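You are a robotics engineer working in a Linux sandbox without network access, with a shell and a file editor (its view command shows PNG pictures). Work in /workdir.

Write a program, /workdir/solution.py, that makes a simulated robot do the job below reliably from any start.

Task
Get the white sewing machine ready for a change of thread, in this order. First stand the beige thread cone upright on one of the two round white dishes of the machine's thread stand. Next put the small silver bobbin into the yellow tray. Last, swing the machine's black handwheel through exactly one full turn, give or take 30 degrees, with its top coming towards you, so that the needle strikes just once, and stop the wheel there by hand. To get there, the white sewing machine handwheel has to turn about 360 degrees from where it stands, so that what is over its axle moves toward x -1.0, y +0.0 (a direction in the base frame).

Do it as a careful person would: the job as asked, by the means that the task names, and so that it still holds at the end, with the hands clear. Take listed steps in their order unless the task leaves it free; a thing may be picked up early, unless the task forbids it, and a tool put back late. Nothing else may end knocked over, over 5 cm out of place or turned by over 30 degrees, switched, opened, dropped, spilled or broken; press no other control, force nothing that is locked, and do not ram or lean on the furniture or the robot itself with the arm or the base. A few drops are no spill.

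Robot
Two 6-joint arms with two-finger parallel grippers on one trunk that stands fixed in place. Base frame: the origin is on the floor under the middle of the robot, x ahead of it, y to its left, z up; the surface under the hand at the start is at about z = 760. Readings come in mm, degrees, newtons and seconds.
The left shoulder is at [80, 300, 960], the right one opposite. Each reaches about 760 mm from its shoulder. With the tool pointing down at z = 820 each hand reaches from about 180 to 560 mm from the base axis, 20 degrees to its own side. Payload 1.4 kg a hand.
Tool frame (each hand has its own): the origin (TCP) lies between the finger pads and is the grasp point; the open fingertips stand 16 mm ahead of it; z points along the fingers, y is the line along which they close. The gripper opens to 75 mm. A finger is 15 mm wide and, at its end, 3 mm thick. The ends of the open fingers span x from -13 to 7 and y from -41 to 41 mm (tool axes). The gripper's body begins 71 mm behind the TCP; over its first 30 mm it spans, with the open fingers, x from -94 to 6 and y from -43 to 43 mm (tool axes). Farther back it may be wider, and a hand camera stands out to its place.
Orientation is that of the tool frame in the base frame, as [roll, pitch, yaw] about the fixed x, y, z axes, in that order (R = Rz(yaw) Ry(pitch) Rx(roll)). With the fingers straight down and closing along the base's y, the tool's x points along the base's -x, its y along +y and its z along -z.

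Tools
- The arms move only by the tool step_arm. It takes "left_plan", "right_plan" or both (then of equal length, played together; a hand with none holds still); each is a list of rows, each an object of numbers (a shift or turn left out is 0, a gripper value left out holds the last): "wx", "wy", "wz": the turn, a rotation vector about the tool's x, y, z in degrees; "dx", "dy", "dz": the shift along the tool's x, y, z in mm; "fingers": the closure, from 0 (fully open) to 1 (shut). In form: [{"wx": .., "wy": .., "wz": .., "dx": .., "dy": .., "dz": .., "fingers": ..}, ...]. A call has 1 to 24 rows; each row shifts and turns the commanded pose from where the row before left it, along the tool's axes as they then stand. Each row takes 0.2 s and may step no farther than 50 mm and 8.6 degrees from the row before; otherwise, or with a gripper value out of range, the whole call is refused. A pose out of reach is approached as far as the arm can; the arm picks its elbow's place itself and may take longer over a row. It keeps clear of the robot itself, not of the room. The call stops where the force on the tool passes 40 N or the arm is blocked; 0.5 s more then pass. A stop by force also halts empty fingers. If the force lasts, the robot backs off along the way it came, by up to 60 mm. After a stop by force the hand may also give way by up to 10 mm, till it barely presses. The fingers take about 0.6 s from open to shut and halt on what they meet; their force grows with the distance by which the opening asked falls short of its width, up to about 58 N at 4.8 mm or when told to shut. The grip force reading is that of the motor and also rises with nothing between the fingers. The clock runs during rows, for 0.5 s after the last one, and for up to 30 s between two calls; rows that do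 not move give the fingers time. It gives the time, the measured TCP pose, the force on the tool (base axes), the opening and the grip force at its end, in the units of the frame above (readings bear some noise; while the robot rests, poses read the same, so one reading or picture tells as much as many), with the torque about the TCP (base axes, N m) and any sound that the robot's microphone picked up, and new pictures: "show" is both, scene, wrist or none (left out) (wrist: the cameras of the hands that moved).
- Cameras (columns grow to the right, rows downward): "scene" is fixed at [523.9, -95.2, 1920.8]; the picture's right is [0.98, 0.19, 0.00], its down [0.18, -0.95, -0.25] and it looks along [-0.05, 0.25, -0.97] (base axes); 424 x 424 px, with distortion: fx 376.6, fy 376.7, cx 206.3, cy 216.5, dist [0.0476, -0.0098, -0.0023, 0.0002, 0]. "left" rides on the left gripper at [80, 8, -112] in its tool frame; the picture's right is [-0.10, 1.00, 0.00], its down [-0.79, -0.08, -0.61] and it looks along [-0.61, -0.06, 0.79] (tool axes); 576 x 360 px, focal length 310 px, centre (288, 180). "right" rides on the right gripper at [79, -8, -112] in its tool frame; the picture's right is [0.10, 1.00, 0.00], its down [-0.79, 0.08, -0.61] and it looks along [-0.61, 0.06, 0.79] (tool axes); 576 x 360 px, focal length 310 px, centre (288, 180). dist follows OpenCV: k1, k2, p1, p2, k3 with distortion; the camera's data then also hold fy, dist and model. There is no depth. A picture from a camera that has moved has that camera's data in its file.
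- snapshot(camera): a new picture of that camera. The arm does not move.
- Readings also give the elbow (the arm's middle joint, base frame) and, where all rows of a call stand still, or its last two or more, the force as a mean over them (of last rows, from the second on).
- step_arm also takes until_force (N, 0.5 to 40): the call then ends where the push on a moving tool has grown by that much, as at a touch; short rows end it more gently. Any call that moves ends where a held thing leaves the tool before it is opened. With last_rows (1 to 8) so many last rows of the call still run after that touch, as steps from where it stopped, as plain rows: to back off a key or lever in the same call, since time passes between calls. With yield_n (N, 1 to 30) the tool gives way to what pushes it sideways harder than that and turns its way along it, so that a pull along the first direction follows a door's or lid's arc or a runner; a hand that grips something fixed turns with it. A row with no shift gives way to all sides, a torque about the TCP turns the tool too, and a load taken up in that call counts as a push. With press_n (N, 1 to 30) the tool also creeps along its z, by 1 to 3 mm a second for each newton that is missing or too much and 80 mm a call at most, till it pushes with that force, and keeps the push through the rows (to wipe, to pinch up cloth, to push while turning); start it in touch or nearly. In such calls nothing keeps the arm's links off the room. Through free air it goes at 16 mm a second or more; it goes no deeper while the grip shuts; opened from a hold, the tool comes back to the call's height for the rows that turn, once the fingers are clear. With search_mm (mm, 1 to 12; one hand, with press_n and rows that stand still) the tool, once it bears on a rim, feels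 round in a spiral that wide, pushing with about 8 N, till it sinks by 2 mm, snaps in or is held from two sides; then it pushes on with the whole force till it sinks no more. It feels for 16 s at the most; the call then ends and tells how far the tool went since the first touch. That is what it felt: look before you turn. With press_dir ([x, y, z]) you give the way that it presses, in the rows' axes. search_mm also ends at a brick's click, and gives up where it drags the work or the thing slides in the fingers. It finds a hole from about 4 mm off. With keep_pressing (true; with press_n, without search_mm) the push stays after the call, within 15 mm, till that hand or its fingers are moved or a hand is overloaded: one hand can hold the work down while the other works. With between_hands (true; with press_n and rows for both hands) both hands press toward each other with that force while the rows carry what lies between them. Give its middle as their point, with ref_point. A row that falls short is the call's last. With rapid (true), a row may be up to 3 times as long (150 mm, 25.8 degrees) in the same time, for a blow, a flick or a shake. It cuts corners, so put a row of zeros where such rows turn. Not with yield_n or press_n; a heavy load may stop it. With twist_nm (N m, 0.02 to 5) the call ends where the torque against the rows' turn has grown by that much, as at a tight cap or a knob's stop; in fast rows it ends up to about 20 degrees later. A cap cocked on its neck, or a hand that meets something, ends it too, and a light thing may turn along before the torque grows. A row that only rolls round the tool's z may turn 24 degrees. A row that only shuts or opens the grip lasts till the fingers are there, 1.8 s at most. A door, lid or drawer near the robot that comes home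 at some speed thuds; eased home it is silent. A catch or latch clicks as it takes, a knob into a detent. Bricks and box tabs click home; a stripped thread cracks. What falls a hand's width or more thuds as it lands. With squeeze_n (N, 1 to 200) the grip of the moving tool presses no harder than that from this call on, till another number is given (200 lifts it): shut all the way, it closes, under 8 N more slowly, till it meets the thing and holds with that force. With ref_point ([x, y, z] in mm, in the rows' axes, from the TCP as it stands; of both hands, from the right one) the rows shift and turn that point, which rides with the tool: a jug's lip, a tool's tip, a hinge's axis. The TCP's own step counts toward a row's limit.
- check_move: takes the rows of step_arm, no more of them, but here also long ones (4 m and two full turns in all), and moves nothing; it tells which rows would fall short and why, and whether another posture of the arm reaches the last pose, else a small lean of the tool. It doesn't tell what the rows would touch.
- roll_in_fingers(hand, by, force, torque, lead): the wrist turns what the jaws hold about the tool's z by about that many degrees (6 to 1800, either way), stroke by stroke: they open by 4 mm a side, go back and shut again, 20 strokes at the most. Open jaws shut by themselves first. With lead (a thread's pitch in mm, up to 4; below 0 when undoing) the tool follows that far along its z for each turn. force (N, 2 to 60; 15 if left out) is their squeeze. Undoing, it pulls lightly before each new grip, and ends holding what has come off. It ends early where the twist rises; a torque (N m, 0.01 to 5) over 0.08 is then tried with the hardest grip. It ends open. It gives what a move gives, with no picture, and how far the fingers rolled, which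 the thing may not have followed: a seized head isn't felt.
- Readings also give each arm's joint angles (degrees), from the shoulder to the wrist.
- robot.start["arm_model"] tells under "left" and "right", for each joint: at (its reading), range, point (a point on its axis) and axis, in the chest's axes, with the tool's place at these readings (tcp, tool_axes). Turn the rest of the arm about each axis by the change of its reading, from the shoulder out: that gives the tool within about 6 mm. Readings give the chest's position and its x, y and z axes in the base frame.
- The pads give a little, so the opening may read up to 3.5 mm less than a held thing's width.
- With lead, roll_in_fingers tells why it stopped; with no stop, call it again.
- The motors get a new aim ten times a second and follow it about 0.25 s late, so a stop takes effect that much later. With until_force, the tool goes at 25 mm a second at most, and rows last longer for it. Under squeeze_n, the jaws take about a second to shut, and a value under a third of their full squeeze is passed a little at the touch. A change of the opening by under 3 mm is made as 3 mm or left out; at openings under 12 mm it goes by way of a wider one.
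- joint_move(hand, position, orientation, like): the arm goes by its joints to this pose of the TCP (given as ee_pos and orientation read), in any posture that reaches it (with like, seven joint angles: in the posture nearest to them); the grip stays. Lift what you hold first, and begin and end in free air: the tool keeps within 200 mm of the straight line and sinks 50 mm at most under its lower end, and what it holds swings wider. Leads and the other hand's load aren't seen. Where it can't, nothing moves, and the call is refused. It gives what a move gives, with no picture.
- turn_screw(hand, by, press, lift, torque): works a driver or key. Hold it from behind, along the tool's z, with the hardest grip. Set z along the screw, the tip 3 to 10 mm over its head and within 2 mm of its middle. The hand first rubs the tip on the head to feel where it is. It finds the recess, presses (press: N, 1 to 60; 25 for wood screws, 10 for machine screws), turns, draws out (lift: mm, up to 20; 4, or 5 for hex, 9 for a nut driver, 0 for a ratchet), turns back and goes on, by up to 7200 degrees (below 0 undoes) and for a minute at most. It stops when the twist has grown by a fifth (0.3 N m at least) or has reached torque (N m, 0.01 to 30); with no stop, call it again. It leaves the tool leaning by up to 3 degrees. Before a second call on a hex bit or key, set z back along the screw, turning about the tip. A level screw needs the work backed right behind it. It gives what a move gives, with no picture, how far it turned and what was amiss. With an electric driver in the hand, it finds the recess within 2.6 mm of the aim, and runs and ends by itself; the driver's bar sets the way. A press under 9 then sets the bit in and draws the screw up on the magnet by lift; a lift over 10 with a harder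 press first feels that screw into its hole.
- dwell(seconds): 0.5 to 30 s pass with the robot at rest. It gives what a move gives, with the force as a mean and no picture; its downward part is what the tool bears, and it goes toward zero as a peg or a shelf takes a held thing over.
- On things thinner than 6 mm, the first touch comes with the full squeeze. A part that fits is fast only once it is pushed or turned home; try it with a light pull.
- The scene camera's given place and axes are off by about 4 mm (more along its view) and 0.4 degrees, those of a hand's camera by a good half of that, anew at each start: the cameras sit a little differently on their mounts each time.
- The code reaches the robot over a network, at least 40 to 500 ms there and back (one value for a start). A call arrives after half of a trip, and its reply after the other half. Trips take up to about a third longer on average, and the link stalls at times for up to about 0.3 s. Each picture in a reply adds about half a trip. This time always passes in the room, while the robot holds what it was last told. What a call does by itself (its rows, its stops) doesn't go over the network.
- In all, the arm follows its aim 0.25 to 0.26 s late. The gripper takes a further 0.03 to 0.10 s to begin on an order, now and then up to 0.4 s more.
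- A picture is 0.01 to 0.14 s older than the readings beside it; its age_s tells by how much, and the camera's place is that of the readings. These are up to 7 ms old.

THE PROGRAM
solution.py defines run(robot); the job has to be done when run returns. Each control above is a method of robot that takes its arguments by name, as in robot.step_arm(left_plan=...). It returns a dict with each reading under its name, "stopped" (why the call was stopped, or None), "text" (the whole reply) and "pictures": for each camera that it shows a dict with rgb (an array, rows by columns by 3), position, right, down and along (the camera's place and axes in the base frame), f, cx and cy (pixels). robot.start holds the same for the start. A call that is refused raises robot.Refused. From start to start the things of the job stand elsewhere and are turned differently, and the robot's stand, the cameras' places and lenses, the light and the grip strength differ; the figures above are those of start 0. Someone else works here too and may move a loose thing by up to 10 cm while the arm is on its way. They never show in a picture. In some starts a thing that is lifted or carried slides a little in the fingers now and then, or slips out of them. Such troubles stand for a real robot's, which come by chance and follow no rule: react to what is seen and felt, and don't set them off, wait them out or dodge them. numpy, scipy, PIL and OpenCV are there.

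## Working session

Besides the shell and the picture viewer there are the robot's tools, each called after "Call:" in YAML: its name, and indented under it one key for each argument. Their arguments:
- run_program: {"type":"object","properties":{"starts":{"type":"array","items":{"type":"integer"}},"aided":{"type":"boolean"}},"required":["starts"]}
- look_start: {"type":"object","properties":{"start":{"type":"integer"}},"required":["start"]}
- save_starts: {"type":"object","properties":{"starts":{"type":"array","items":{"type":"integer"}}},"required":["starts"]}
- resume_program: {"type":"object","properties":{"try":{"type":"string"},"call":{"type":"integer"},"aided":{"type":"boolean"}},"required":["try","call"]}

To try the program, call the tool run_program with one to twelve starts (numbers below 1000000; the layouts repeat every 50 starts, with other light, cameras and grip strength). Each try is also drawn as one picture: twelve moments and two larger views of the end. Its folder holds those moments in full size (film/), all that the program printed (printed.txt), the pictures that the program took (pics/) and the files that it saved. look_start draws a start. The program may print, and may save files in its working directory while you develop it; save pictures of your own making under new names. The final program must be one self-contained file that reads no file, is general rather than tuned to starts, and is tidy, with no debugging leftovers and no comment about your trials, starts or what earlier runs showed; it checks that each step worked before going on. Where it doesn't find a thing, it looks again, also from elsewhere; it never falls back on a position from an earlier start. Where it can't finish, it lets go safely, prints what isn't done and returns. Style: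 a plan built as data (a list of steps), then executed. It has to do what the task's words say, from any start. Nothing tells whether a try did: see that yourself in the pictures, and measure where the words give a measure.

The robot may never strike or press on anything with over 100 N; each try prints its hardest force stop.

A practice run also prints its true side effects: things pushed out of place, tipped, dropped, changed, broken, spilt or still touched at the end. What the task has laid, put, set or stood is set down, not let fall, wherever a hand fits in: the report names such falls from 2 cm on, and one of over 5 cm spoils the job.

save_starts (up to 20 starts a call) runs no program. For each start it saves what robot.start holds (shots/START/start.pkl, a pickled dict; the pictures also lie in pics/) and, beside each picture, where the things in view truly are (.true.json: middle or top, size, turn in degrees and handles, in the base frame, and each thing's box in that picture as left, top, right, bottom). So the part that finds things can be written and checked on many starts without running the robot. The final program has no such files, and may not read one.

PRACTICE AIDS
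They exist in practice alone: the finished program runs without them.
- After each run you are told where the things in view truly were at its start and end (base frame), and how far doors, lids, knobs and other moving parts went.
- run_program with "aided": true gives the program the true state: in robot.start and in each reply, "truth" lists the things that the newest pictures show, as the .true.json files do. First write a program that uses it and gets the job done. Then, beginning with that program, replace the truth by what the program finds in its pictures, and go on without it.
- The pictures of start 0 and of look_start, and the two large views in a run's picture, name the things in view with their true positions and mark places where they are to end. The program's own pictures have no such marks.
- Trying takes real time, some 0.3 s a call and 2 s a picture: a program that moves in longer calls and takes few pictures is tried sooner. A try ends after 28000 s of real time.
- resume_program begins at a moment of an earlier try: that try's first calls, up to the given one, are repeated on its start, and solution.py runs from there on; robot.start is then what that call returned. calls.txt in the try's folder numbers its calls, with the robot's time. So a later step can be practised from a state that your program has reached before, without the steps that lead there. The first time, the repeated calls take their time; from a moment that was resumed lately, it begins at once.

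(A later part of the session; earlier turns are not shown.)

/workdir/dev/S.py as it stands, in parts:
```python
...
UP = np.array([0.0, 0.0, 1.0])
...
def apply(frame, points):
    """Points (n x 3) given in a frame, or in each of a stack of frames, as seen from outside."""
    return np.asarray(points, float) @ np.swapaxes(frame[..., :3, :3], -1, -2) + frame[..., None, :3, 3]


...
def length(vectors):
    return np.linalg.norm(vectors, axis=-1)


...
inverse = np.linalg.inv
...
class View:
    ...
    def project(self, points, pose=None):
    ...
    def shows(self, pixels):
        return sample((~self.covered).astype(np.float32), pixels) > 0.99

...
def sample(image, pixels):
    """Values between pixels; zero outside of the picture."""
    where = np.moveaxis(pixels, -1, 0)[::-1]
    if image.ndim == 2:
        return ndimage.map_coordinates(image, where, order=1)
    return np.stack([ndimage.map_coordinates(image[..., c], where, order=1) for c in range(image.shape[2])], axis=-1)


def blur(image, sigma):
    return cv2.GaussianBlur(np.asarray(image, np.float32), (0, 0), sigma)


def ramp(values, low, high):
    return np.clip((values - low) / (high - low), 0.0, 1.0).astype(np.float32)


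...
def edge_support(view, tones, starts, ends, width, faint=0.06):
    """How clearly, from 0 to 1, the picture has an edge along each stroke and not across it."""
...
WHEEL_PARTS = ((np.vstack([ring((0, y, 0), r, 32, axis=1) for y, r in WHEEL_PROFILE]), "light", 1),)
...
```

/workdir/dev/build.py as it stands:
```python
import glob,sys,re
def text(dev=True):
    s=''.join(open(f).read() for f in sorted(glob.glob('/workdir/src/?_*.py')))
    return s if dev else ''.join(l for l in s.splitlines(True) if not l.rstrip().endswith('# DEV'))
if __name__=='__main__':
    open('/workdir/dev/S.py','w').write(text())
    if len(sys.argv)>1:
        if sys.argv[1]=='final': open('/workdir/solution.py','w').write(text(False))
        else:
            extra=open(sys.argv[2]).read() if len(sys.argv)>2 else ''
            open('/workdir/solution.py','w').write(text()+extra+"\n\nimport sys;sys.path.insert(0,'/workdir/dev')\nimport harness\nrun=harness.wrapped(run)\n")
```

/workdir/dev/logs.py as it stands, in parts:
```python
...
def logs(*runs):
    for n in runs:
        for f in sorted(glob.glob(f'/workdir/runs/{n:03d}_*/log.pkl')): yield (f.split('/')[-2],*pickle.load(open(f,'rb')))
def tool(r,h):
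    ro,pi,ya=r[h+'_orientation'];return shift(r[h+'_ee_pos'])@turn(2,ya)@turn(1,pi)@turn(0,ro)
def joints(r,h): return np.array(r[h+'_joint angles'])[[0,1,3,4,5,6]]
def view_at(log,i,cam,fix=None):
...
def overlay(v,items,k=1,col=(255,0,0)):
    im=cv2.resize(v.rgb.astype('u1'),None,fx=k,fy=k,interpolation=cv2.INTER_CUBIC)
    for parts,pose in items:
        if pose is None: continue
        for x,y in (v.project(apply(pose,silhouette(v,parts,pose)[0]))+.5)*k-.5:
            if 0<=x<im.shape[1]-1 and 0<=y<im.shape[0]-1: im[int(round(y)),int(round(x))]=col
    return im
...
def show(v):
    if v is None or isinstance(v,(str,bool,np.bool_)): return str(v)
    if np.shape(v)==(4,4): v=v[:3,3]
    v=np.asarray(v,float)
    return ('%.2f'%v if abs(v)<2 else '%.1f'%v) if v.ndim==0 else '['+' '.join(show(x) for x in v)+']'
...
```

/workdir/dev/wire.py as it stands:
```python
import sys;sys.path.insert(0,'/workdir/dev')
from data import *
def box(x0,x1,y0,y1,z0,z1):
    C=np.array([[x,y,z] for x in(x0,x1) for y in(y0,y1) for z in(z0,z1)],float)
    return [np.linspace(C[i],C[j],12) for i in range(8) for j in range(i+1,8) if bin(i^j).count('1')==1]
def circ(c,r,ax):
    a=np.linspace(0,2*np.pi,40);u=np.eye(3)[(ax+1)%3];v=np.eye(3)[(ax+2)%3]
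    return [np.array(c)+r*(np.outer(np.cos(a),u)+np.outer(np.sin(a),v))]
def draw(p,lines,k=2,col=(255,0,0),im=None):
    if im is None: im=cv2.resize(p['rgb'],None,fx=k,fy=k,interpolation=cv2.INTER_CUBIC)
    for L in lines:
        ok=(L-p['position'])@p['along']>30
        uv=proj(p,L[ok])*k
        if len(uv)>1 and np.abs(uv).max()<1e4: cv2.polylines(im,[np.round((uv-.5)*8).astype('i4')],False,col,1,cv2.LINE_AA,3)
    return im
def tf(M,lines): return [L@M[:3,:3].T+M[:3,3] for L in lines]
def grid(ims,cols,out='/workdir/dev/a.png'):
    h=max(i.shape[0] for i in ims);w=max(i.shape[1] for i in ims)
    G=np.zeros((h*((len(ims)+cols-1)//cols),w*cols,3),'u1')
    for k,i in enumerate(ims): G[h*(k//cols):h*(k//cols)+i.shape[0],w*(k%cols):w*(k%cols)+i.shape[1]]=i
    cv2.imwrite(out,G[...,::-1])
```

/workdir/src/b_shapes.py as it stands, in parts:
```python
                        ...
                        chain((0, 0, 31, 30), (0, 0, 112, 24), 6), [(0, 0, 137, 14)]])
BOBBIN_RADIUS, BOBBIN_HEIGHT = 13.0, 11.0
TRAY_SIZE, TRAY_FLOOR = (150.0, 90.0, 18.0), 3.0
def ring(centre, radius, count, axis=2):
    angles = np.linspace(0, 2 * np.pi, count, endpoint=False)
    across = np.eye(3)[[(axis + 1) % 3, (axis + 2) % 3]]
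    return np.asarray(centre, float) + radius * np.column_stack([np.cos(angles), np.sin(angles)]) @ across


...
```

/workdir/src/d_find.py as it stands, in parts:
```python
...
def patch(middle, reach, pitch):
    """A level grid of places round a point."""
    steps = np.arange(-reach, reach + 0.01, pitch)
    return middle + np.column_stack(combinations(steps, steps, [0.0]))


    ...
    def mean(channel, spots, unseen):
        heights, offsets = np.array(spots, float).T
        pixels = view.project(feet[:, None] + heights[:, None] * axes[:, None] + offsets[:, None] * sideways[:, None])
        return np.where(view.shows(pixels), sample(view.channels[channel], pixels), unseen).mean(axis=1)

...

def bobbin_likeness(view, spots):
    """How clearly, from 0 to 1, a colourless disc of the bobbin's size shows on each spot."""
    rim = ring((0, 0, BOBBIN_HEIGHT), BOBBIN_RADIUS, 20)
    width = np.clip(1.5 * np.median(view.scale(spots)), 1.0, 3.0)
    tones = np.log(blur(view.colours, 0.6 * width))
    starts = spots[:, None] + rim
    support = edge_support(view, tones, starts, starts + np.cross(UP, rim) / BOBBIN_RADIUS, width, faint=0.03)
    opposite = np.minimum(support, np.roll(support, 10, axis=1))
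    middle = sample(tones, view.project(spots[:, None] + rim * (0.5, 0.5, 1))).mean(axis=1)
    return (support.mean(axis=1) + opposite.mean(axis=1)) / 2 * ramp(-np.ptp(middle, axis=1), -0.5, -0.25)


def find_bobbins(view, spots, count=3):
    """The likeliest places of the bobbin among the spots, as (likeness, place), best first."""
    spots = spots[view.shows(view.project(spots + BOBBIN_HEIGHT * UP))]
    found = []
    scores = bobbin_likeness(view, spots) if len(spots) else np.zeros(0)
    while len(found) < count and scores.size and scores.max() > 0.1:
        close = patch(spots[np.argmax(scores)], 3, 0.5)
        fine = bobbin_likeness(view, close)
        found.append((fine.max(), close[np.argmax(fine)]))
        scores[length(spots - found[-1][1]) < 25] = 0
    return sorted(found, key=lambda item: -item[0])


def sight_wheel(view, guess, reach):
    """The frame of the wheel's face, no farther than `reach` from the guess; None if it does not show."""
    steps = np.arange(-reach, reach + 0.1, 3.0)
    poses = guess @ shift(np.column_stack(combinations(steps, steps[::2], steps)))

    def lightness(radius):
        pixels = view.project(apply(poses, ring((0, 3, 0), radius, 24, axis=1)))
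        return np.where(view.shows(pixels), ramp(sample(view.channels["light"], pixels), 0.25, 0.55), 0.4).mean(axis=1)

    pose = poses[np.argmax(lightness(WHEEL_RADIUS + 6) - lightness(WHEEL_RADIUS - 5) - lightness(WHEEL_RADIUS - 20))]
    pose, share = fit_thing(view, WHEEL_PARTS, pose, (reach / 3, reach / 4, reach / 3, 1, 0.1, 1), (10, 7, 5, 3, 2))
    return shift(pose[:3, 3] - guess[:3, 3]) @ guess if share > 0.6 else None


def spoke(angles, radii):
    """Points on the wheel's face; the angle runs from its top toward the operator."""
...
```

```bash
cd /workdir/dev; python logs.py 15 bobbin stock mount tray table crank | cut -c1-200
```

```text
== 015_start1
1 -1s stock cone=[481.9 -128.6 780.0] tray=[274.5 232.8 780.0] bobbin=[333.9 2.00 780.0]
5 -1s stock cone=[479.0 -128.7 780.0] tray=[271.4 232.5 780.0] bobbin=[330.6 1.76 780.0]
40 -1s stock cone=[718.2 -165.0 966.0] tray=[271.4 232.5 780.0] bobbin=[330.6 1.76 780.0]
40 -1s bobbin grip best=0.62 which=left az=-50.0 dip=90.0
44 -1s mount offset=[-1.36 -0.58 -0.00]
47 -1s bobbin seen guess=[330.6 1.76 780.0] seen=[326.6 20.3 780.0] scores=[0.57 0.22]
53 -1s bobbin seen guess=[326.6 20.3 780.0] seen=[312.6 21.8 780.0] scores=[0.27 0.17]
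59 -1s stock cone=[718.1 -165.0 966.0] tray=[271.4 232.4 780.0] bobbin=[291.0 -74.2 780.0]
59 -1s bobbin grip best=0.62 which=left az=-10.0 dip=90.0
64 -1s mount offset=[-0.05 0.12 -0.00]
66 -1s bobbin seen guess=[291.0 -74.2 780.0] seen=[298.5 -57.2 780.0] scores=[0.72 0.20]
71 -1s bobbin seen guess=[298.5 -57.2 780.0] seen=[293.5 -53.2 780.0] scores=[0.57 0.22]
80 133s table touched=True miss=[3.2 -3.6 0.60]
81 -1s bobbin seen guess=[293.5 -53.2 780.0] seen=[294.5 -57.7 780.0] scores=[0.53 0.22]
83 139s bobbin gripped opening=24.8
85 -1s bobbin lifted opening=24.8
87 -1s tray seen tray=[271.4 232.4 780.0] seen=[271.5 246.5 778.6] share=0.93 opening=24.8
94 157s tray floor touched=True height=-2.6
100 -1s bobbin seen guess=[271.5 246.5 783.0] seen=[267.0 245.0 783.0] scores=[0.85]
100 -1s crank score=0.80 which=right az=80.0 dip=20.0
== 015_start2
1 -1s stock cone=[428.3 -61.3 780.0] tray=[288.0 72.3 780.0] bobbin=[332.6 -100.2 780.0]
5 -1s stock cone=[426.5 -61.4 780.0] tray=[286.2 72.1 780.0] bobbin=[330.8 -100.1 780.0]
35 -1s stock cone=[719.2 -153.1 966.1] tray=[286.3 72.1 780.0] bobbin=[330.8 -100.1 780.0]
35 -1s bobbin grip best=0.70 which=right az=40.0 dip=80.0
38 -1s mount offset=[0.41 1.34 -0.00]
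41 -1s bobbin seen guess=[330.8 -100.1 780.0] seen=[338.3 -97.1 780.0] scores=[0.86 0.16]
44 -1s bobbin seen guess=[338.3 -97.1 780.0] seen=[328.3 -100.6 780.0] scores=[0.47 0.17]
49 -1s stock cone=[719.1 -153.1 966.1] tray=[286.3 72.1 780.0] bobbin=[330.8 -100.6 780.0]
49 -1s bobbin grip best=0.70 which=right az=40.0 dip=80.0
52 -1s mount offset=[0.37 0.07 -0.00]
55 -1s bobbin seen guess=[330.8 -100.6 780.0] seen=[337.8 -96.6 780.0] scores=[0.84 0.20]
58 -1s bobbin seen guess=[337.8 -96.6 780.0] seen=[327.3 -101.1 780.0] scores=[0.47 0.15]
63 -1s stock cone=[719.2 -153.1 966.1] tray=[286.3 72.1 780.0] bobbin=[330.8 -100.1 780.0]
63 -1s bobbin grip best=0.70 which=right az=40.0 dip=80.0
66 -1s mount offset=[-0.20 -0.18 -0.00]
69 -1s bobbin seen guess=[330.8 -100.1 780.0] seen=[338.3 -97.1 780.0] scores=[0.86 0.17]
72 -1s bobbin seen guess=[338.3 -97.1 780.0] seen=[327.8 -101.6 780.0] scores=[0.49 0.23]
77 -1s stock cone=[719.2 -153.1 966.1] tray=[286.2 72.1 780.0] bobbin=[330.8 -100.1 780.0]
== 015_start3
1 -1s stock cone=[555.5 19.5 780.0] tray=[320.8 268.9 780.0] bobbin=[370.6 158.8 780.0]
5 -1s stock cone=[555.2 18.7 780.0] tray=[320.2 267.4 780.0] bobbin=[371.3 159.9 780.0]
40 -1s stock cone=[771.8 168.4 966.0] tray=[320.2 267.6 780.0] bobbin=[371.3 159.4 780.0]
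40 -1s bobbin grip best=0.70 which=left az=-20.0 dip=80.0
43 -1s mount offset=[1.48 1.04 -0.00]
46 -1s bobbin seen guess=[371.3 159.4 780.0] seen=[368.3 169.4 780.0] scores=[0.85 0.28]
49 -1s bobbin seen guess=[368.3 169.4 780.0] seen=[370.8 169.4 780.0] scores=[0.82 0.27]
59 79s table touched=True miss=[6.1 -1.41 -3.3]
60 -1s bobbin seen guess=[370.8 169.4 780.0] seen=[371.8 167.9 780.0] scores=[0.85]
62 83s bobbin gripped opening=24.9
64 -1s bobbin lifted opening=24.9
66 -1s tray seen tray=[320.2 267.6 780.0] seen=[322.3 265.9 778.5] share=1.00 opening=24.9
73 99s tray floor touched=True height=-1.91
79 -1s bobbin seen guess=[322.3 265.9 783.0] seen=[315.8 268.9 783.0] scores=[0.90]
79 -1s crank score=0.61 which=right az=65.0 dip=10.0
97 -1s stock cone=[771.8 168.4 966.0] tray=[318.5 265.9 780.0] bobbin=[314.7 270.9 780.0]
97 -1s crank score=0.61 which=right az=65.0 dip=10.0
116 -1s stock cone=[771.9 168.5 966.0] tray=[318.5 265.8 780.0] bobbin=[315.2 270.9 780.0]
== 015_start4
1 -1s stock cone=[580.8 -171.7 780.0] tray=[327.0 144.5 780.0] bobbin=[410.4 -53.5 780.0]
5 -1s stock cone=[582.5 -169.9 780.0] tray=[328.7 146.3 780.0] bobbin=[412.2 -52.1 780.0]
35 -1s stock cone=[760.0 -216.5 966.0] tray=[328.7 146.2 780.0] bobbin=[412.2 -51.6 780.0]
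35 -1s bobbin grip best=0.65 which=right az=50.0 dip=70.0
38 -1s mount offset=[1.08 -1.58 -0.00]
41 -1s bobbin seen guess=[412.2 -51.6 780.0] seen=[409.7 -56.1 780.0] scores=[0.57 0.16]
44 -1s bobbin seen guess=[409.7 -56.1 780.0] seen=[412.7 -55.6 780.0] scores=[0.51 0.22]
49 -1s stock cone=[760.0 -216.4 966.0] tray=[328.7 146.3 780.0] bobbin=[411.7 -51.6 780.0]
49 -1s bobbin grip best=0.65 which=right az=50.0 dip=70.0
53 -1s mount offset=[0.43 -0.27 -0.00]
55 -1s bobbin seen guess=[411.7 -51.6 780.0] seen=[412.2 -56.6 780.0] scores=[0.57 0.22]
58 -1s bobbin seen guess=[412.2 -56.6 780.0] seen=[410.7 -56.6 780.0] scores=[0.53 0.17]
63 -1s stock cone=[760.0 -216.5 966.0] tray=[328.7 146.3 780.0] bobbin=[412.2 -52.1 780.0]
63 -1s bobbin grip best=0.65 which=right az=50.0 dip=70.0
67 -1s mount offset=[-0.92 0.20 -0.00]
69 -1s bobbin seen guess=[412.2 -52.1 780.0] seen=[409.7 -56.1 780.0] scores=[0.58 0.17]
72 -1s bobbin seen guess=[409.7 -56.1 780.0] seen=[413.2 -52.6 780.0] scores=[0.52 0.23]
77 -1s stock cone=[760.0 -216.5 966.0] tray=[328.7 146.2 780.0] bobbin=[412.2 -51.6 780.0]
== 015_start5
1 -1s stock cone=[572.6 -69.4 780.0] tray=[263.0 189.7 780.0] bobbin=[423.1 5.9 780.0]
5 -1s stock cone=[570.2 -69.6 780.0] tray=[260.7 189.1 780.0] bobbin=[421.1 5.5 780.0]
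35 -1s stock cone=[718.1 -151.5 966.1] tray=[260.7 189.1 780.0] bobbin=[421.1 5.5 780.0]
35 -1s bobbin grip best=0.70 which=left az=-20.0 dip=80.0
39 -1s mount offset=[0.57 2.4 -0.00]
41 -1s bobbin seen guess=[421.1 5.5 780.0] seen=[431.6 -14.0 780.0] scores=[0.86 0.19]
44 -1s bobbin seen guess=[431.6 -14.0 780.0] seen=[424.6 -11.0 780.0] scores=[0.69 0.15]
50 71s table touched=True miss=[3.3 -2.6 0.59]
51 -1s bobbin seen guess=[424.6 -11.0 780.0] seen=[421.6 -11.5 780.0] scores=[0.84]
53 76s bobbin gripped opening=24.3
55 -1s bobbin lifted opening=24.3
57 -1s tray seen tray=[260.7 189.1 780.0] seen=[271.7 179.9 787.7] share=0.98 opening=24.3
62 89s tray floor touched=True height=2.5
68 -1s bobbin seen guess=[271.7 179.9 783.0] seen=[281.7 184.9 783.0] scores=[0.87]
68 -1s crank score=0.80 which=right az=80.0 dip=20.0
== 015_start6
1 -1s stock cone=[488.3 -108.3 780.0] tray=[326.3 88.9 780.0] bobbin=[342.5 -251.9 780.0]
4 -1s stock cone=[486.7 -108.8 780.0] tray=[324.6 88.7 780.0] bobbin=[341.2 -252.0 780.0]
35 -1s stock cone=[750.1 -305.6 966.1] tray=[324.7 88.7 780.0] bobbin=[341.7 -252.0 780.0]
35 -1s bobbin grip best=0.70 which=right az=10.0 dip=80.0
38 -1s mount offset=[-0.09 2.1 -0.00]
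41 -1s bobbin seen guess=[341.7 -252.0 780.0] seen=[358.2 -244.0 780.0] scores=[0.82 0.21]
44 -1s bobbin seen guess=[358.2 -244.0 780.0] seen=[355.7 -245.0 780.0] scores=[0.53 0.17]
49 -1s stock cone=[750.0 -305.7 966.1] tray=[324.7 88.7 780.0] bobbin=[341.7 -252.0 780.0]
49 -1s bobbin grip best=0.70 which=right az=10.0 dip=80.0
52 -1s mount offset=[0.34 0.29 -0.00]
55 -1s bobbin seen guess=[341.7 -252.0 780.0] seen=[358.2 -243.0 780.0] scores=[0.81 0.20]
58 -1s bobbin seen guess=[358.2 -243.0 780.0] seen=[346.2 -246.0 780.0] scores=[0.44 0.23]
63 -1s stock cone=[750.1 -305.6 966.1] tray=[324.7 88.6 780.0] bobbin=[341.7 -252.0 780.0]
63 -1s bobbin grip best=0.70 which=right az=10.0 dip=80.0
66 -1s mount offset=[-0.08 0.20 -0.00]
69 -1s bobbin seen guess=[341.7 -252.0 780.0] seen=[358.7 -243.5 780.0] scores=[0.83 0.23]
71 -1s bobbin seen guess=[358.7 -243.5 780.0] seen=[346.7 -245.0 780.0] scores=[0.47 0.23]
76 -1s stock cone=[749.9 -305.6 966.0] tray=[324.7 88.7 780.0] bobbin=[341.7 -252.0 780.0]
== 015_start7
1 -1s stock cone=[551.8 -124.1 780.0] tray=[267.7 147.1 780.0] bobbin=[312.7 -68.6 780.0]
6 -1s stock cone=[551.0 -123.4 780.0] tray=[267.0 147.8 780.0] bobbin=[312.4 -68.6 780.0]
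36 -1s stock cone=[709.8 -144.8 966.0] tray=[267.0 147.8 780.0] bobbin=[312.4 -68.6 780.0]
36 -1s bobbin grip best=0.70 which=right az=40.0 dip=80.0
39 -1s mount offset=[-2.2 -1.31 -0.00]
41 -1s bobbin seen guess=[312.4 -68.6 780.0] seen=[320.9 -53.6 780.0] scores=[0.85 0.26]
44 -1s bobbin seen guess=[320.9 -53.6 780.0] seen=[310.4 -62.1 780.0] scores=[0.56 0.24]
54 89s table touched=True miss=[3.8 2.9 2.6]
55 -1s bobbin seen guess=[310.4 -62.1 780.0] seen=[309.9 -60.6 780.0] scores=[0.44]
57 94s bobbin gripped opening=24.4
59 -1s bobbin lifted opening=24.4
61 -1s tray seen tray=[267.0 147.8 780.0] seen=[268.0 163.2 787.7] share=0.95 opening=24.4
67 110s tray floor touched=True height=7.7
73 -1s bobbin seen guess=[268.0 163.2 783.0] seen=[271.5 176.7 783.0] scores=[0.82]
73 -1s crank score=0.80 which=right az=80.0 dip=20.0
== 015_start9
1 -1s stock cone=[593.2 9.0 780.0] tray=[328.8 98.7 780.0] bobbin=[330.7 -100.8 780.0]
5 -1s stock cone=[592.6 9.2 780.0] tray=[328.2 98.8 780.0] bobbin=[330.2 -100.9 780.0]
36 -1s stock cone=[767.2 -201.5 966.0] tray=[328.2 98.8 780.0] bobbin=[330.2 -101.4 780.0]
36 -1s bobbin grip best=0.70 which=right az=40.0 dip=80.0
39 -1s mount offset=[2.2 2.7 -0.00]
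42 -1s bobbin seen guess=[330.2 -101.4 780.0] seen=[338.7 -94.9 780.0] scores=[0.82 0.17]
47 -1s bobbin seen guess=[338.7 -94.9 780.0] seen=[335.7 -94.9 780.0] scores=[0.64 0.16]
52 80s table touched=True miss=[-0.84 -0.48 1.19]
53 -1s bobbin seen guess=[335.7 -94.9 780.0] seen=[334.2 -93.9 780.0] scores=[0.67]
55 84s bobbin gripped opening=25.0
57 -1s bobbin lifted opening=25.0
60 -1s tray seen tray=[328.2 98.8 780.0] seen=[330.1 107.5 788.2] share=0.93 opening=25.0
65 96s tray floor touched=True height=6.8
71 -1s bobbin seen guess=[330.1 107.5 783.0] seen=[340.1 111.5 783.0] scores=[0.82]
71 -1s crank score=0.80 which=right az=80.0 dip=20.0
```

View /workdir/runs/015_start3/film.png

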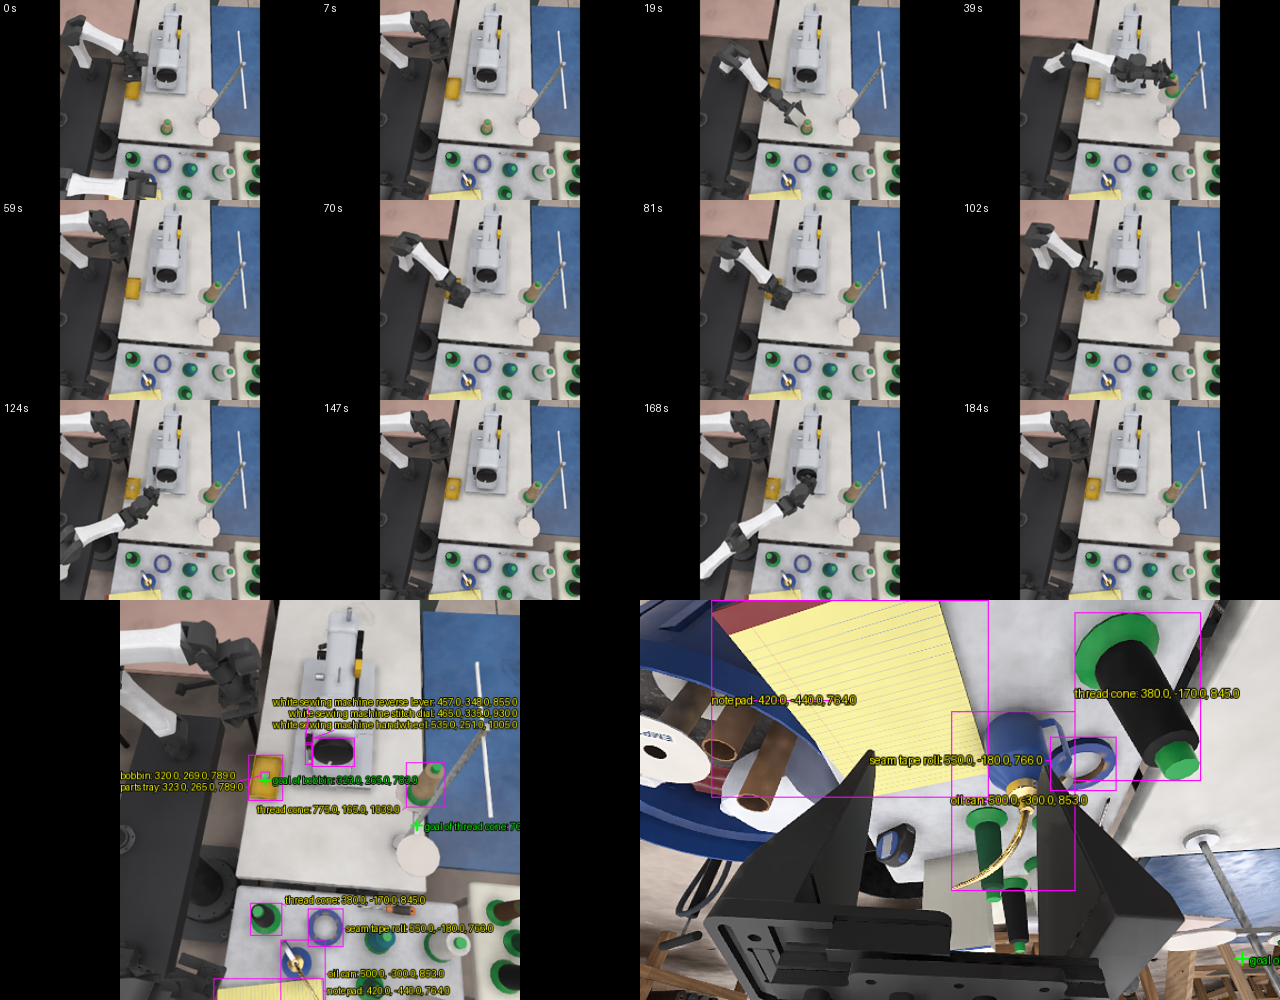

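```bash
cd /workdir/dev; cat > t_bob.py <<'E'
from logs import *
ims=[]
for name,log,notes in logs(*map(int,sys.argv[1:])):
    n=0
    for i,tag,kw in notes:
        if tag=='bobbin seen' and n<4:
            n+=1
            v,r=view_at(log,i,kw['hand'],kw['fixes'][kw['hand']])
            p=kw['seen'] if kw['seen'] is not None else kw['guess']
            c=v.project(p+5*UP).astype(int)
            im=v.rgb.astype('u1').copy(); im[v.covered]=(im[v.covered]*0.7+np.array([70,0,0])).astype('u1')
            im=cv2.copyMakeBorder(im,80,80,80,80,0)[c[1]+20:c[1]+140,c[0]+20:c[0]+140]
            im=cv2.resize(im,None,fx=1.5,fy=1.5,interpolation=cv2.INTER_CUBIC)
            cv2.putText(im,'%s %.2f'%(name[9:],kw['scores'][0] if kw['scores'] else 0),(2,12),0,.45,(255,0,0),1)
            ims.append(im)
grid(ims,8)
E
python t_bob.py 15; python logs.py 15 wheel | sed -n '/start3/,/start4/p' | cut -c1-200; sed -n 78,118p ../runs/015_start3/calls.txt | cut -c1-170
```

```text
== 015_start3
84 -1s wheel wheel=[531.8 239.6 1005.0] seen=[544.3 247.1 1008.1] mark=185.0 turned=0.00 true=[-0.00] nail=[38.8 60.2 -80.8]
87 -1s wheel wheel=[544.3 247.1 1008.1] seen=[542.6 245.1 1009.1] mark=183.0 turned=-2.0 true=[-0.00] nail=[38.3 275.8 -17.6]
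90 -1s wheel wheel=[542.6 245.1 1009.1] seen=[536.7 249.6 1010.0] mark=174.0 turned=-11.0 true=[-10.1] nail=[41.1 270.9 -7.3]
101 -1s wheel wheel=[531.8 239.6 1005.0] seen=[544.5 246.7 1008.7] mark=177.0 turned=-8.0 true=[-8.1] nail=[42.0 61.1 -75.8]
107 -1s wheel wheel=[544.5 246.7 1008.7] seen=[544.5 243.8 1009.6] mark=174.0 turned=-11.0 true=[-8.1] nail=[38.4 266.1 -17.1]
110 -1s wheel wheel=[544.5 243.8 1009.6] seen=[537.7 249.5 1011.2] mark=168.0 turned=-17.0 true=[-13.7] nail=[44.4 275.8 -6.7]
== 015_start4
78 105.3 s step_arm
79 105.5 s snapshot
80 111.2 s step_arm
81 112.2 s step_arm
82 117.5 s step_arm
83 124.1 s step_arm
84 124.3 s snapshot
85 126.3 s step_arm
86 127.2 s step_arm
87 127.4 s snapshot
88 128.8 s step_arm
89 131.2 s step_arm
90 131.4 s snapshot
91 135.5 s step_arm
92 136.3 s step_arm
93 137.6 s step_arm
94 139.7 s step_arm
95 145.2 s step_arm
96 146.3 s step_arm
97 146.5 s snapshot
98 152.7 s step_arm
99 159.7 s step_arm
100 160.8 s step_arm
101 161.0 s snapshot
102 163.2 s step_arm
103 164.3 s step_arm
104 165.2 s step_arm
105 166.2 s step_arm
106 167.0 s step_arm
107 167.2 s snapshot
108 168.5 s step_arm
109 171.0 s step_arm
110 171.2 s snapshot
111 174.0 s step_arm
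112 175.2 s step_arm
113 177.3 s step_arm
114 182.8 s step_arm
115 183.8 s step_arm
116 184.0 s snapshot
```

View /workdir/dev/a.png

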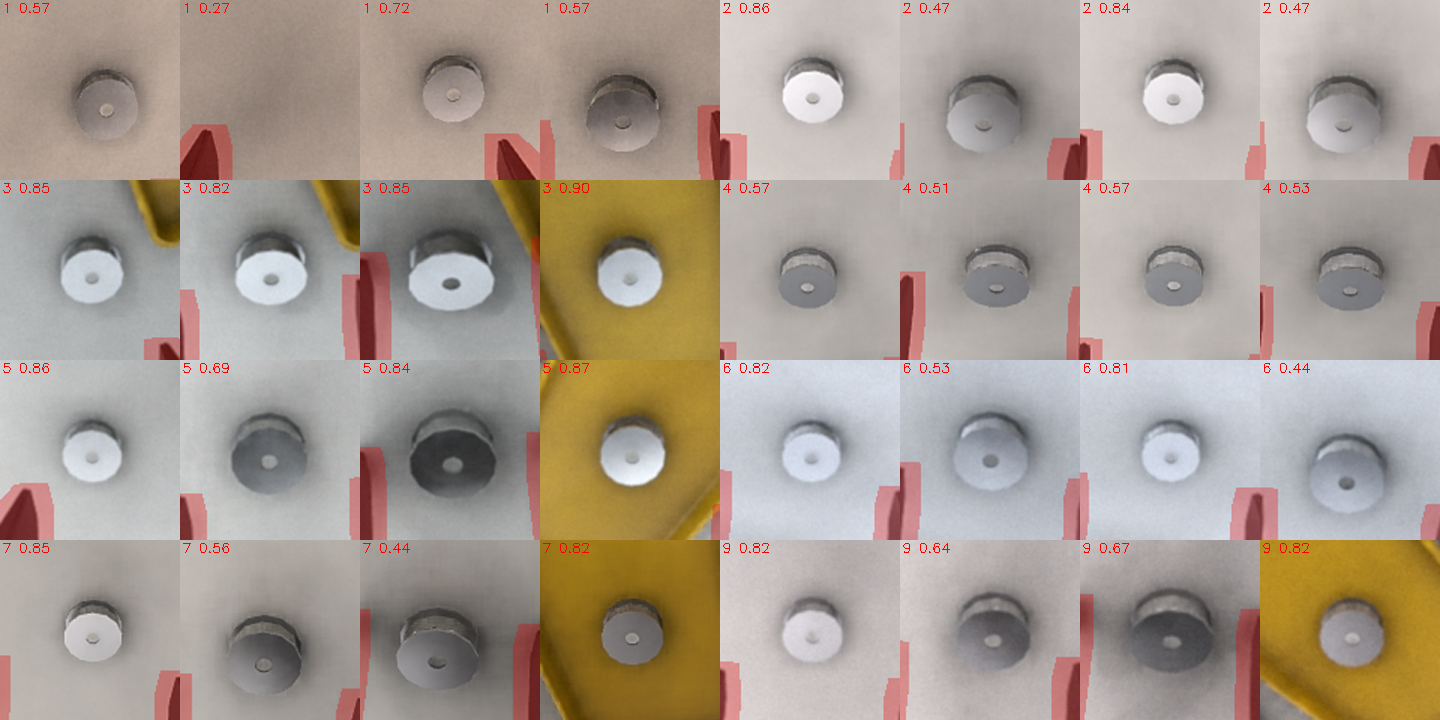

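```bash
cd /workdir/dev; python - <<'E'
from logs import *
ims=[]
for name,log,notes in logs(15):
    if name.endswith('start3'):
        for i,tag,kw in notes:
            if tag=='wheel':
                v,r=view_at(log,i,kw['hand'],kw['fixes'][kw['hand']])
                ims.append(overlay(v,[(WHEEL_PARTS,kw['seen'])]))
        for i in (88,89,91,92,108,109,111):
            r=log[i][2];print(i,len(log[i][1].get('right_plan',[])),r['right_ee_pos'],r['right_orientation'],r['right_ft_force'],joints(r,'right'),r['stopped'])
        print(log[91][2]['text'][:900])
grid(ims,3)
E
python logs.py 15 wheel | sed -n '/start5/,/start6/p' | cut -c1-200
```

```text
88 2 [574.1, 221.9, 1008.2] [178.1, 79.4, -116.8] [-1.8, -3.3, 2.4] [40.3 70.4 22.3  9.  65.7 -4.5] None
89 9 [570.6, 226.5, 1004.8] [176.4, 79.3, -117.7] [7.9, -10.1, 3.8] [40.7 72.1 19.5 10.1 65.3 -4.3] None
91 14 [574.1, 222.3, 999.0] [-179.4, 77.5, -116.8] [-3.6, -4.3, 0.0] [41.  70.2 23.3  9.9 68.9 -5. ] stopped in row 14 (right hand): the arm was blocked (hand on something outside); the commanded pose is now the measured one
92 1 [574.6, 221.5, 999.4] [-179.6, 77.7, -116.7] [1.7, 0.9, 1.0] [40.9 70.1 23.5  9.6 68.5 -5. ] None
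108 2 [578.2, 222.2, 1013.3] [-175.2, 81.0, -110.4] [6.1, 3.3, 2.8] [40.2 70.1 23.2  6.4 65.8 -4.8] None
109 9 [574.7, 227.2, 1009.1] [-177.9, 81.4, -112.6] [-1.6, -14.6, 0.9] [40.6 70.  24.8  4.6 65.6 -4.2] None
111 10 [578.7, 223.1, 1008.3] [-179.7, 81.6, -114.7] [2.8, 0.6, -0.1] [40.  69.8 25.7  3.8 65.3 -3.9] None
time: 135.5
left_ee_pos: [261.7, 333.2, 1027.9]
left_orientation: [-179.7, 11.4, -170.7]
left_ft_force: [-0.6, -0.2, -1.0]
left_ft_torque: [-0.01, -0.02, -0.01]
left_opening: 75.0
left_grasp_force: 0.0
left_joint angles: [-9.5, -14.5, 0.0, 105.3, 77.7, 89.7, -0.2]
left_elbow: [14.1, 292.1, 1216.0]
right_ee_pos: [574.1, 222.3, 999.0]
right_orientation: [-179.4, 77.5, -116.8]
right_ft_force: [-3.6, -4.3, 0.0]
right_ft_torque: [-0.11, 0.03, -0.03]
right_opening: 0.9
right_grasp_force: 0.0
right_joint angles: [41.0, 70.2, 0.0, 23.3, 9.9, 68.9, -5.0]
right_elbow: [262.1, -124.0, 1050.1]
right joints allow a turn about the tool's z of: [10.0, -110.0]
chest position: [0.2, 0.0, 960.0]
chest axes: [[1.0, 0.0, 0.0], [0.0, 1.0, 0.0], [0.0, 0.0, 1.0]]
stops so far: 1
stopped in row 14 (right hand): the arm was blocked (hand on something outside); the commanded pose is now the measured one
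== 015_start5
73 -1s wheel wheel=[481.7 84.9 1005.0] seen=[483.1 92.4 1011.1] mark=184.0 turned=0.00 true=[-0.00] nail=[26.6 57.5 -79.0]
76 -1s wheel wheel=[483.1 92.4 1011.1] seen=[484.5 87.4 1008.7] mark=183.0 turned=-1.00 true=[-0.00] nail=[35.7 280.4 -13.7]
79 -1s wheel wheel=[484.5 87.4 1008.7] seen=[481.8 90.8 1010.3] mark=183.0 turned=-1.00 true=[-0.00] nail=[35.1 274.1 0.41]
81 -1s wheel wheel=[481.8 90.8 1010.3] seen=[481.1 92.0 1012.1] mark=186.0 turned=2.0 true=[2.9] nail=[34.9 277.2 -0.28]
83 -1s wheel wheel=[481.1 92.0 1012.1] seen=[481.2 93.2 1012.0] mark=226.0 turned=42.0 true=[43.0] nail=[34.1 315.0 -1.63]
85 -1s wheel wheel=[481.2 93.2 1012.0] seen=[481.3 94.4 1012.3] mark=258.0 turned=74.0 true=[76.2] nail=[31.9 347.0 -2.7]
87 -1s wheel wheel=[481.3 94.4 1012.3] seen=[481.4 95.7 1012.2] mark=287.0 turned=103.0 true=[106.0] nail=[30.3 18.2 -4.2]
89 -1s wheel wheel=[481.4 95.7 1012.2] seen=[482.1 96.2 1012.4] mark=327.0 turned=143.0 true=[146.8] nail=[28.4 64.2 -4.7]
91 -1s wheel wheel=[482.1 96.2 1012.4] seen=[481.7 95.6 1012.6] mark=None turned=143.0 true=[174.2] nail=[28.1 96.7 -3.9]
93 -1s wheel wheel=[481.7 95.6 1012.6] seen=[481.8 94.8 1012.1] mark=None turned=143.0 true=[202.7] nail=[29.3 129.3 -3.6]
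95 -1s wheel wheel=[481.8 94.8 1012.1] seen=[481.5 95.1 1011.9] mark=None turned=143.0 true=[235.4] nail=[31.3 165.5 -3.4]
97 -1s wheel wheel=[481.5 95.1 1011.9] seen=[481.3 93.5 1011.8] mark=None turned=143.0 true=[265.2] nail=[34.6 196.0 -1.69]
99 -1s wheel wheel=[481.3 93.5 1011.8] seen=[481.3 92.0 1012.0] mark=103.0 turned=279.0 true=[283.2] nail=[36.5 213.9 -0.44]
101 -1s wheel wheel=[481.3 92.0 1012.0] seen=[481.6 90.4 1011.6] mark=130.0 turned=306.0 true=[308.4] nail=[37.5 238.6 1.36]
103 -1s wheel wheel=[481.6 90.4 1011.6] seen=[481.6 90.5 1011.7] mark=158.0 turned=334.0 true=[335.5] nail=[38.3 264.3 1.23]
105 -1s wheel wheel=[481.6 90.5 1011.7] seen=[481.4 91.2 1012.2] mark=165.0 turned=341.0 true=[341.6] nail=[38.3 269.3 0.80]
107 -1s wheel wheel=[481.4 91.2 1012.2] seen=[480.9 91.1 1012.6] mark=169.0 turned=345.0 true=[345.8] nail=[38.4 273.6 0.98]
109 -1s wheel wheel=[480.9 91.1 1012.6] seen=[480.9 92.3 1012.4] mark=193.0 turned=369.0 true=[369.5] nail=[38.1 294.9 -0.18]
114 -1s wheel wheel=[480.9 92.3 1012.4] seen=[485.8 89.6 1011.5] mark=194.0 turned=370.0 true=[369.4] nail=[29.9 57.0 -65.7]
== 015_start6
```

View /workdir/dev/a.png

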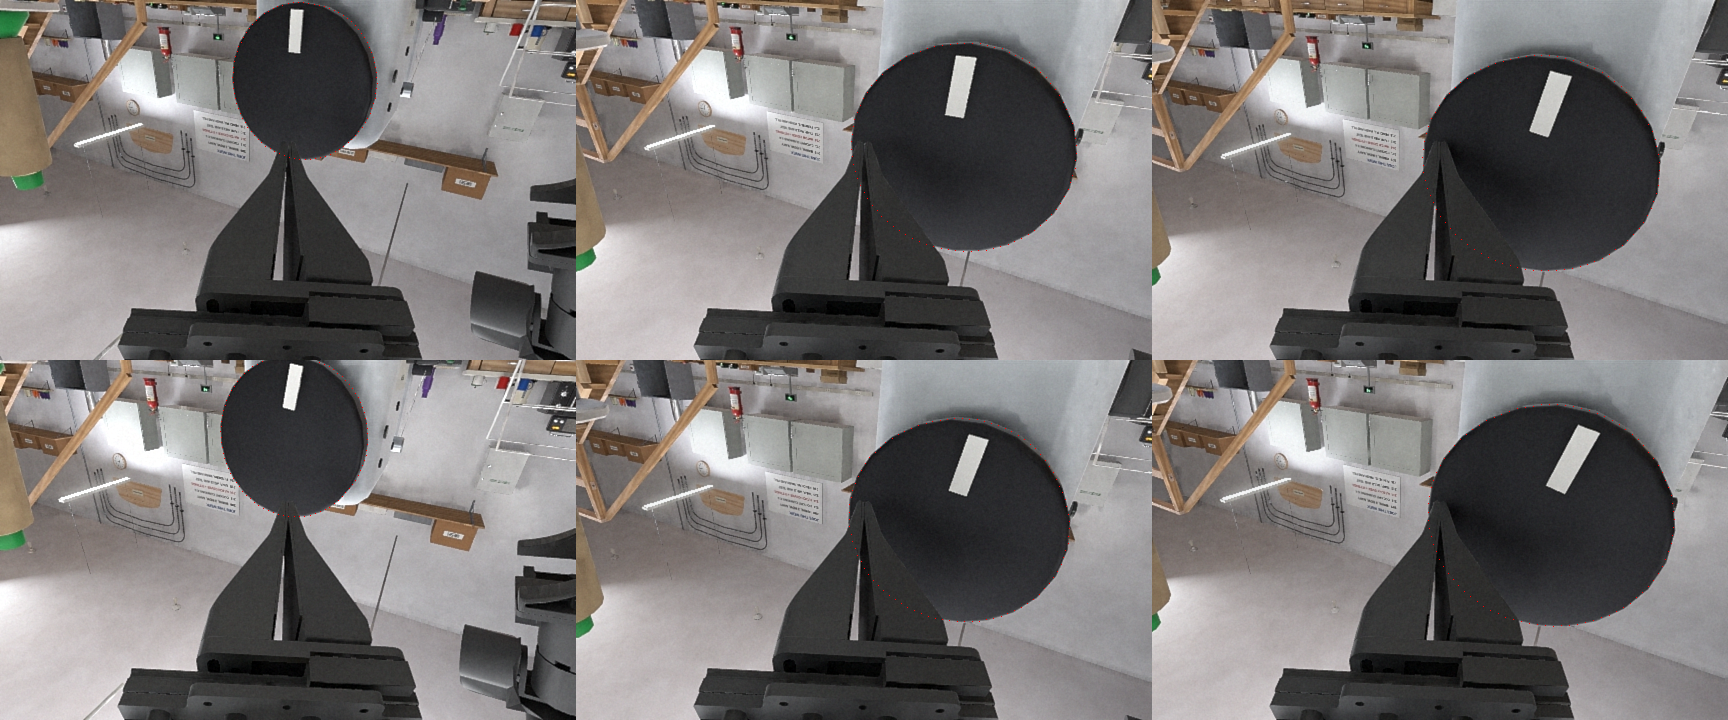

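```bash
cd /workdir; python - <<'E'
p='src/d_find.py';s=open(p).read()
a=s.index('def bobbin_likeness');b=s.index('def sight_wheel')
s=s[:a]+'''def bobbin_likeness(view, spots):
    """How clearly, from 0 to 1, a colourless disc of the bobbin's size shows on each spot.

    From close by, its bore and the near side of its lower rim count too.
    """
    scale = np.median(view.scale(spots))
    width = np.clip(1.2 * scale, 1.0, 2.5)
    tones = np.log(blur(view.colours, 0.6 * width))

    def support(rim):
        starts = spots[:, None] + rim
        return edge_support(view, tones, starts, starts + np.cross(UP, rim) / BOBBIN_RADIUS, width, faint=0.03)

    rim = ring((0, 0, BOBBIN_HEIGHT), BOBBIN_RADIUS, 20)
    top = support(rim)
    likeness = (top + np.minimum(top, np.roll(top, 10, axis=1))).mean(axis=1) / 2
    if scale > 1.0:
        lower = rim * (1, 1, 0)
        lower = lower[np.argsort(lower @ (view.eye - spots.mean(axis=0)))[-7:]]
        bore = ring((0, 0, BOBBIN_HEIGHT), BOBBIN_BORE, 8)
        likeness = 0.5 * likeness + 0.25 * support(lower).mean(axis=1) + 0.25 * support(bore).mean(axis=1)
    middle = sample(tones, view.project(spots[:, None] + rim[::2] * (0.5, 0.5, 1))).mean(axis=1)
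    return likeness * ramp(-np.ptp(middle, axis=1), -0.5, -0.25)


def find_bobbins(view, spots, count, doubt=0.0):
    """The likeliest places of the bobbin among the spots, as (likeness, place), best first.

    The spots may truly lie up to `doubt` nearer to the camera or farther from it.
    """
    def deepened(places, steps):
        rays = (places - view.eye) / length(places - view.eye)[:, None]
        return np.vstack([places + depth * rays for depth in (np.linspace(-doubt, doubt, steps) if doubt else [0.0])])

    spots = spots[view.shows(view.project(spots + BOBBIN_HEIGHT * UP))]
    found = []
    scores = bobbin_likeness(view, deepened(0.0 + spots, 3)).reshape(-1, len(spots)).max(axis=0) if len(spots) else np.zeros(1)
    while len(found) < count and scores.max() > 0.1:
        close = deepened(patch(spots[np.argmax(scores)], 3, 0.5), 17)
        fine = bobbin_likeness(view, close)
        found.append((fine.max(), close[np.argmax(fine)]))
        scores[length(spots - spots[np.argmax(scores)]) < 25] = 0
    return sorted(found, key=lambda item: -item[0])


'''+s[b:]
s=s.replace('deepened(0.0 + spots, 3)','deepened(spots, 3)')
open(p,'w').write(s)
p='src/b_shapes.py';s=open(p).read()
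s=s.replace('BOBBIN_RADIUS, BOBBIN_HEIGHT = 13.0, 11.0','BOBBIN_RADIUS, BOBBIN_BORE, BOBBIN_HEIGHT = 13.0, 3.1, 11.0')
open(p,'w').write(s)
E
python dev/build.py; cd dev; cat > t_bob2.py <<'E'
from logs import *
import time
for name,log,notes in logs(*map(int,sys.argv[1:])):
    n=0;print(name)
    for i,tag,kw in notes:
        if tag=='bobbin seen' and n<4:
            n+=1
            v,r=view_at(log,i,kw['hand'],kw['fixes'][kw['hand']]);t0=time.time()
            f=find_bobbins(v,patch(kw['guess'],45,1.5),2,20.)
            T=tool(r,kw['hand']);tip=apply(T,[(4,0,16),(-10,0,16)])[:,2].min()
            print('  ',i,'old',show(kw['seen']),'new',show(f[0][1]),'%.2f %.2f'%(f[0][0],f[1][0]),'tip z %.1f'%tip,'in tool',apply(inverse(T),[f[0][1]+5.5*UP])[0],'%.1fs'%(time.time()-t0))
E
python t_bob2.py 15
```

```text
015_start1
   47 old [326.6 20.3 780.0] new [334.6 18.8 780.0] 0.57 0.19 tip z 852.6 in tool [ 6.8 13.8 83.1] 0.4s
   53 old [312.6 21.8 780.0] new [313.5 19.8 784.5] 0.22 0.20 tip z 808.1 in tool [  2.6 -10.5  34.3] 0.3s
   66 old [298.5 -57.2 780.0] new [296.0 -57.1 784.6] 0.68 0.19 tip z 851.3 in tool [-4.7 18.2 77.1] 0.3s
   71 old [293.5 -53.2 780.0] new [291.4 -56.4 782.2] 0.55 0.31 tip z 808.9 in tool [ 3.5 -0.3 37.1] 0.3s
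015_start2
   41 old [338.3 -97.1 780.0] new [332.3 -101.1 790.5] 0.77 0.17 tip z 850.9 in tool [-1.3 -2.8 72.7] 0.3s
   44 old [328.3 -100.6 780.0] new [334.1 -98.2 786.0] 0.54 0.22 tip z 809.0 in tool [ 2.2  1.6 34.1] 0.3s
   55 old [337.8 -96.6 780.0] new [334.3 -98.9 786.3] 0.76 0.21 tip z 849.7 in tool [-5.3 -0.9 76.4] 0.3s
   58 old [327.3 -101.1 780.0] new [333.1 -98.7 786.0] 0.58 0.22 tip z 809.1 in tool [ 2.2  1.4 34.2] 0.3s
015_start3
   46 old [368.3 169.4 780.0] new [362.0 172.1 790.8] 0.77 0.23 tip z 849.8 in tool [10.2  9.6 69.1] 0.3s
   49 old [370.8 169.4 780.0] new [374.5 167.6 774.0] 0.76 0.33 tip z 808.4 in tool [-5.9  0.4 47.1] 0.3s
   60 old [371.8 167.9 780.0] new [373.3 167.2 778.1] 0.84 0.33 tip z 777.5 in tool [ 0.3 -2.  10.5] 0.3s
   79 old [315.8 268.9 783.0] new [315.7 270.6 785.2] 0.85 0.18 tip z 847.9 in tool [ 7.  -6.7 73.5] 0.3s
015_start4
   41 old [409.7 -56.1 780.0] new [420.8 -43.2 764.9] 0.70 0.17 tip z 847.9 in tool [ -4.3  -0.9 101.5] 0.4s
   44 old [412.7 -55.6 780.0] new [422.3 -40.7 766.8] 0.61 0.26 tip z 805.6 in tool [-16.7  -0.3  59. ] 0.3s
   55 old [412.2 -56.6 780.0] new [418.8 -45.3 768.7] 0.70 0.19 tip z 846.2 in tool [-3.2 -1.  95.1] 0.4s
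   58 old [410.7 -56.6 780.0] new [422.0 -41.8 766.5] 0.62 0.19 tip z 807.4 in tool [-11.4   1.7  59.4] 0.3s
015_start5
   41 old [431.6 -14.0 780.0] new [423.2 -9.2 792.3] 0.80 0.18 tip z 850.9 in tool [-10.5 -14.1  72.3] 0.4s
   44 old [424.6 -11.0 780.0] new [420.8 -9.3 786.2] 0.76 0.23 tip z 809.3 in tool [10.1 -0.2 32.8] 0.3s
   51 old [421.6 -11.5 780.0] new [420.1 -10.9 781.9] 0.83 0.28 tip z 781.4 in tool [5.3 0.1 9.7] 0.3s
   68 old [281.7 184.9 783.0] new [280.3 187.6 787.3] 0.76 0.26 tip z 851.8 in tool [ 3.  10.3 76.1] 0.4s
015_start6
   41 old [358.2 -244.0 780.0] new [350.8 -246.0 790.3] 0.79 0.19 tip z 850.3 in tool [-12.1   3.8  74.3] 0.3s
   44 old [355.7 -245.0 780.0] new [353.8 -245.9 782.0] 0.68 0.21 tip z 808.5 in tool [ 2.2 -1.8 37.7] 0.3s
   55 old [358.2 -243.0 780.0] new [350.4 -245.0 790.3] 0.77 0.18 tip z 851.3 in tool [-10.8   5.   75.1] 0.4s
   58 old [346.2 -246.0 780.0] new [353.8 -245.4 782.0] 0.64 0.20 tip z 808.9 in tool [ 3.6 -2.2 37.8] 0.3s
015_start7
   41 old [320.9 -53.6 780.0] new [317.4 -56.7 786.1] 0.77 0.25 tip z 851.3 in tool [-13.7   5.3  79.8] 0.4s
   44 old [310.4 -62.1 780.0] new [316.3 -60.1 786.1] 0.54 0.25 tip z 808.7 in tool [ 6.4 -2.2 33. ] 0.3s
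   55 old [309.9 -60.6 780.0] new [315.9 -60.4 783.6] 0.58 0.29 tip z 783.4 in tool [-3.2 -2.  11.6] 0.3sTraceback (most recent call last):
  File "/workdir/dev/t_bob2.py", line 11, in <module>
    print('  ',i,'old',show(kw['seen']),'new',show(f[0][1]),'%.2f %.2f'%(f[0][0],f[1][0]),'tip z %.1f'%tip,'in tool',apply(inverse(T),[f[0][1]+5.5*UP])[0],'%.1fs'%(time.time()-t0))
                                                                                 ~^^^
IndexError: list index out of range
```

Call:
save_starts:
  starts: [50,58,70,72,81,88,89,95,99,103,120,122,139,149,170,172,189,199,220,249]

```text
shots/50: start.pkl, pics/000_scene.true.json, pics/000_right.true.json, pics/000_left.true.json
shots/58: start.pkl, pics/000_scene.true.json, pics/000_right.true.json, pics/000_left.true.json
shots/70: start.pkl, pics/000_scene.true.json, pics/000_right.true.json, pics/000_left.true.json
shots/72: start.pkl, pics/000_scene.true.json, pics/000_right.true.json, pics/000_left.true.json
shots/81: start.pkl, pics/000_scene.true.json, pics/000_right.true.json, pics/000_left.true.json
shots/88: start.pkl, pics/000_scene.true.json, pics/000_right.true.json, pics/000_left.true.json
shots/89: start.pkl, pics/000_scene.true.json, pics/000_right.true.json, pics/000_left.true.json
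shots/95: start.pkl, pics/000_scene.true.json, pics/000_right.true.json, pics/000_left.true.json
shots/99: start.pkl, pics/000_scene.true.json, pics/000_right.true.json, pics/000_left.true.json
shots/103: start.pkl, pics/000_scene.true.json, pics/000_right.true.json, pics/000_left.true.json
shots/120: start.pkl, pics/000_scene.true.json, pics/000_right.true.json, pics/000_left.true.json
shots/122: start.pkl, pics/000_scene.true.json, pics/000_right.true.json, pics/000_left.true.json
shots/139: start.pkl, pics/000_scene.true.json, pics/000_right.true.json, pics/000_left.true.json
shots/149: start.pkl, pics/000_scene.true.json, pics/000_right.true.json, pics/000_left.true.json
shots/170: start.pkl, pics/000_scene.true.json, pics/000_right.true.json, pics/000_left.true.json
shots/172: start.pkl, pics/000_scene.true.json, pics/000_right.true.json, pics/000_left.true.json
shots/189: start.pkl, pics/000_scene.true.json, pics/000_right.true.json, pics/000_left.true.json
shots/199: start.pkl, pics/000_scene.true.json, pics/000_right.true.json, pics/000_left.true.json
shots/220: start.pkl, pics/000_scene.true.json, pics/000_right.true.json, pics/000_left.true.json
shots/249: start.pkl, pics/000_scene.true.json, pics/000_right.true.json, pics/000_left.true.json
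```

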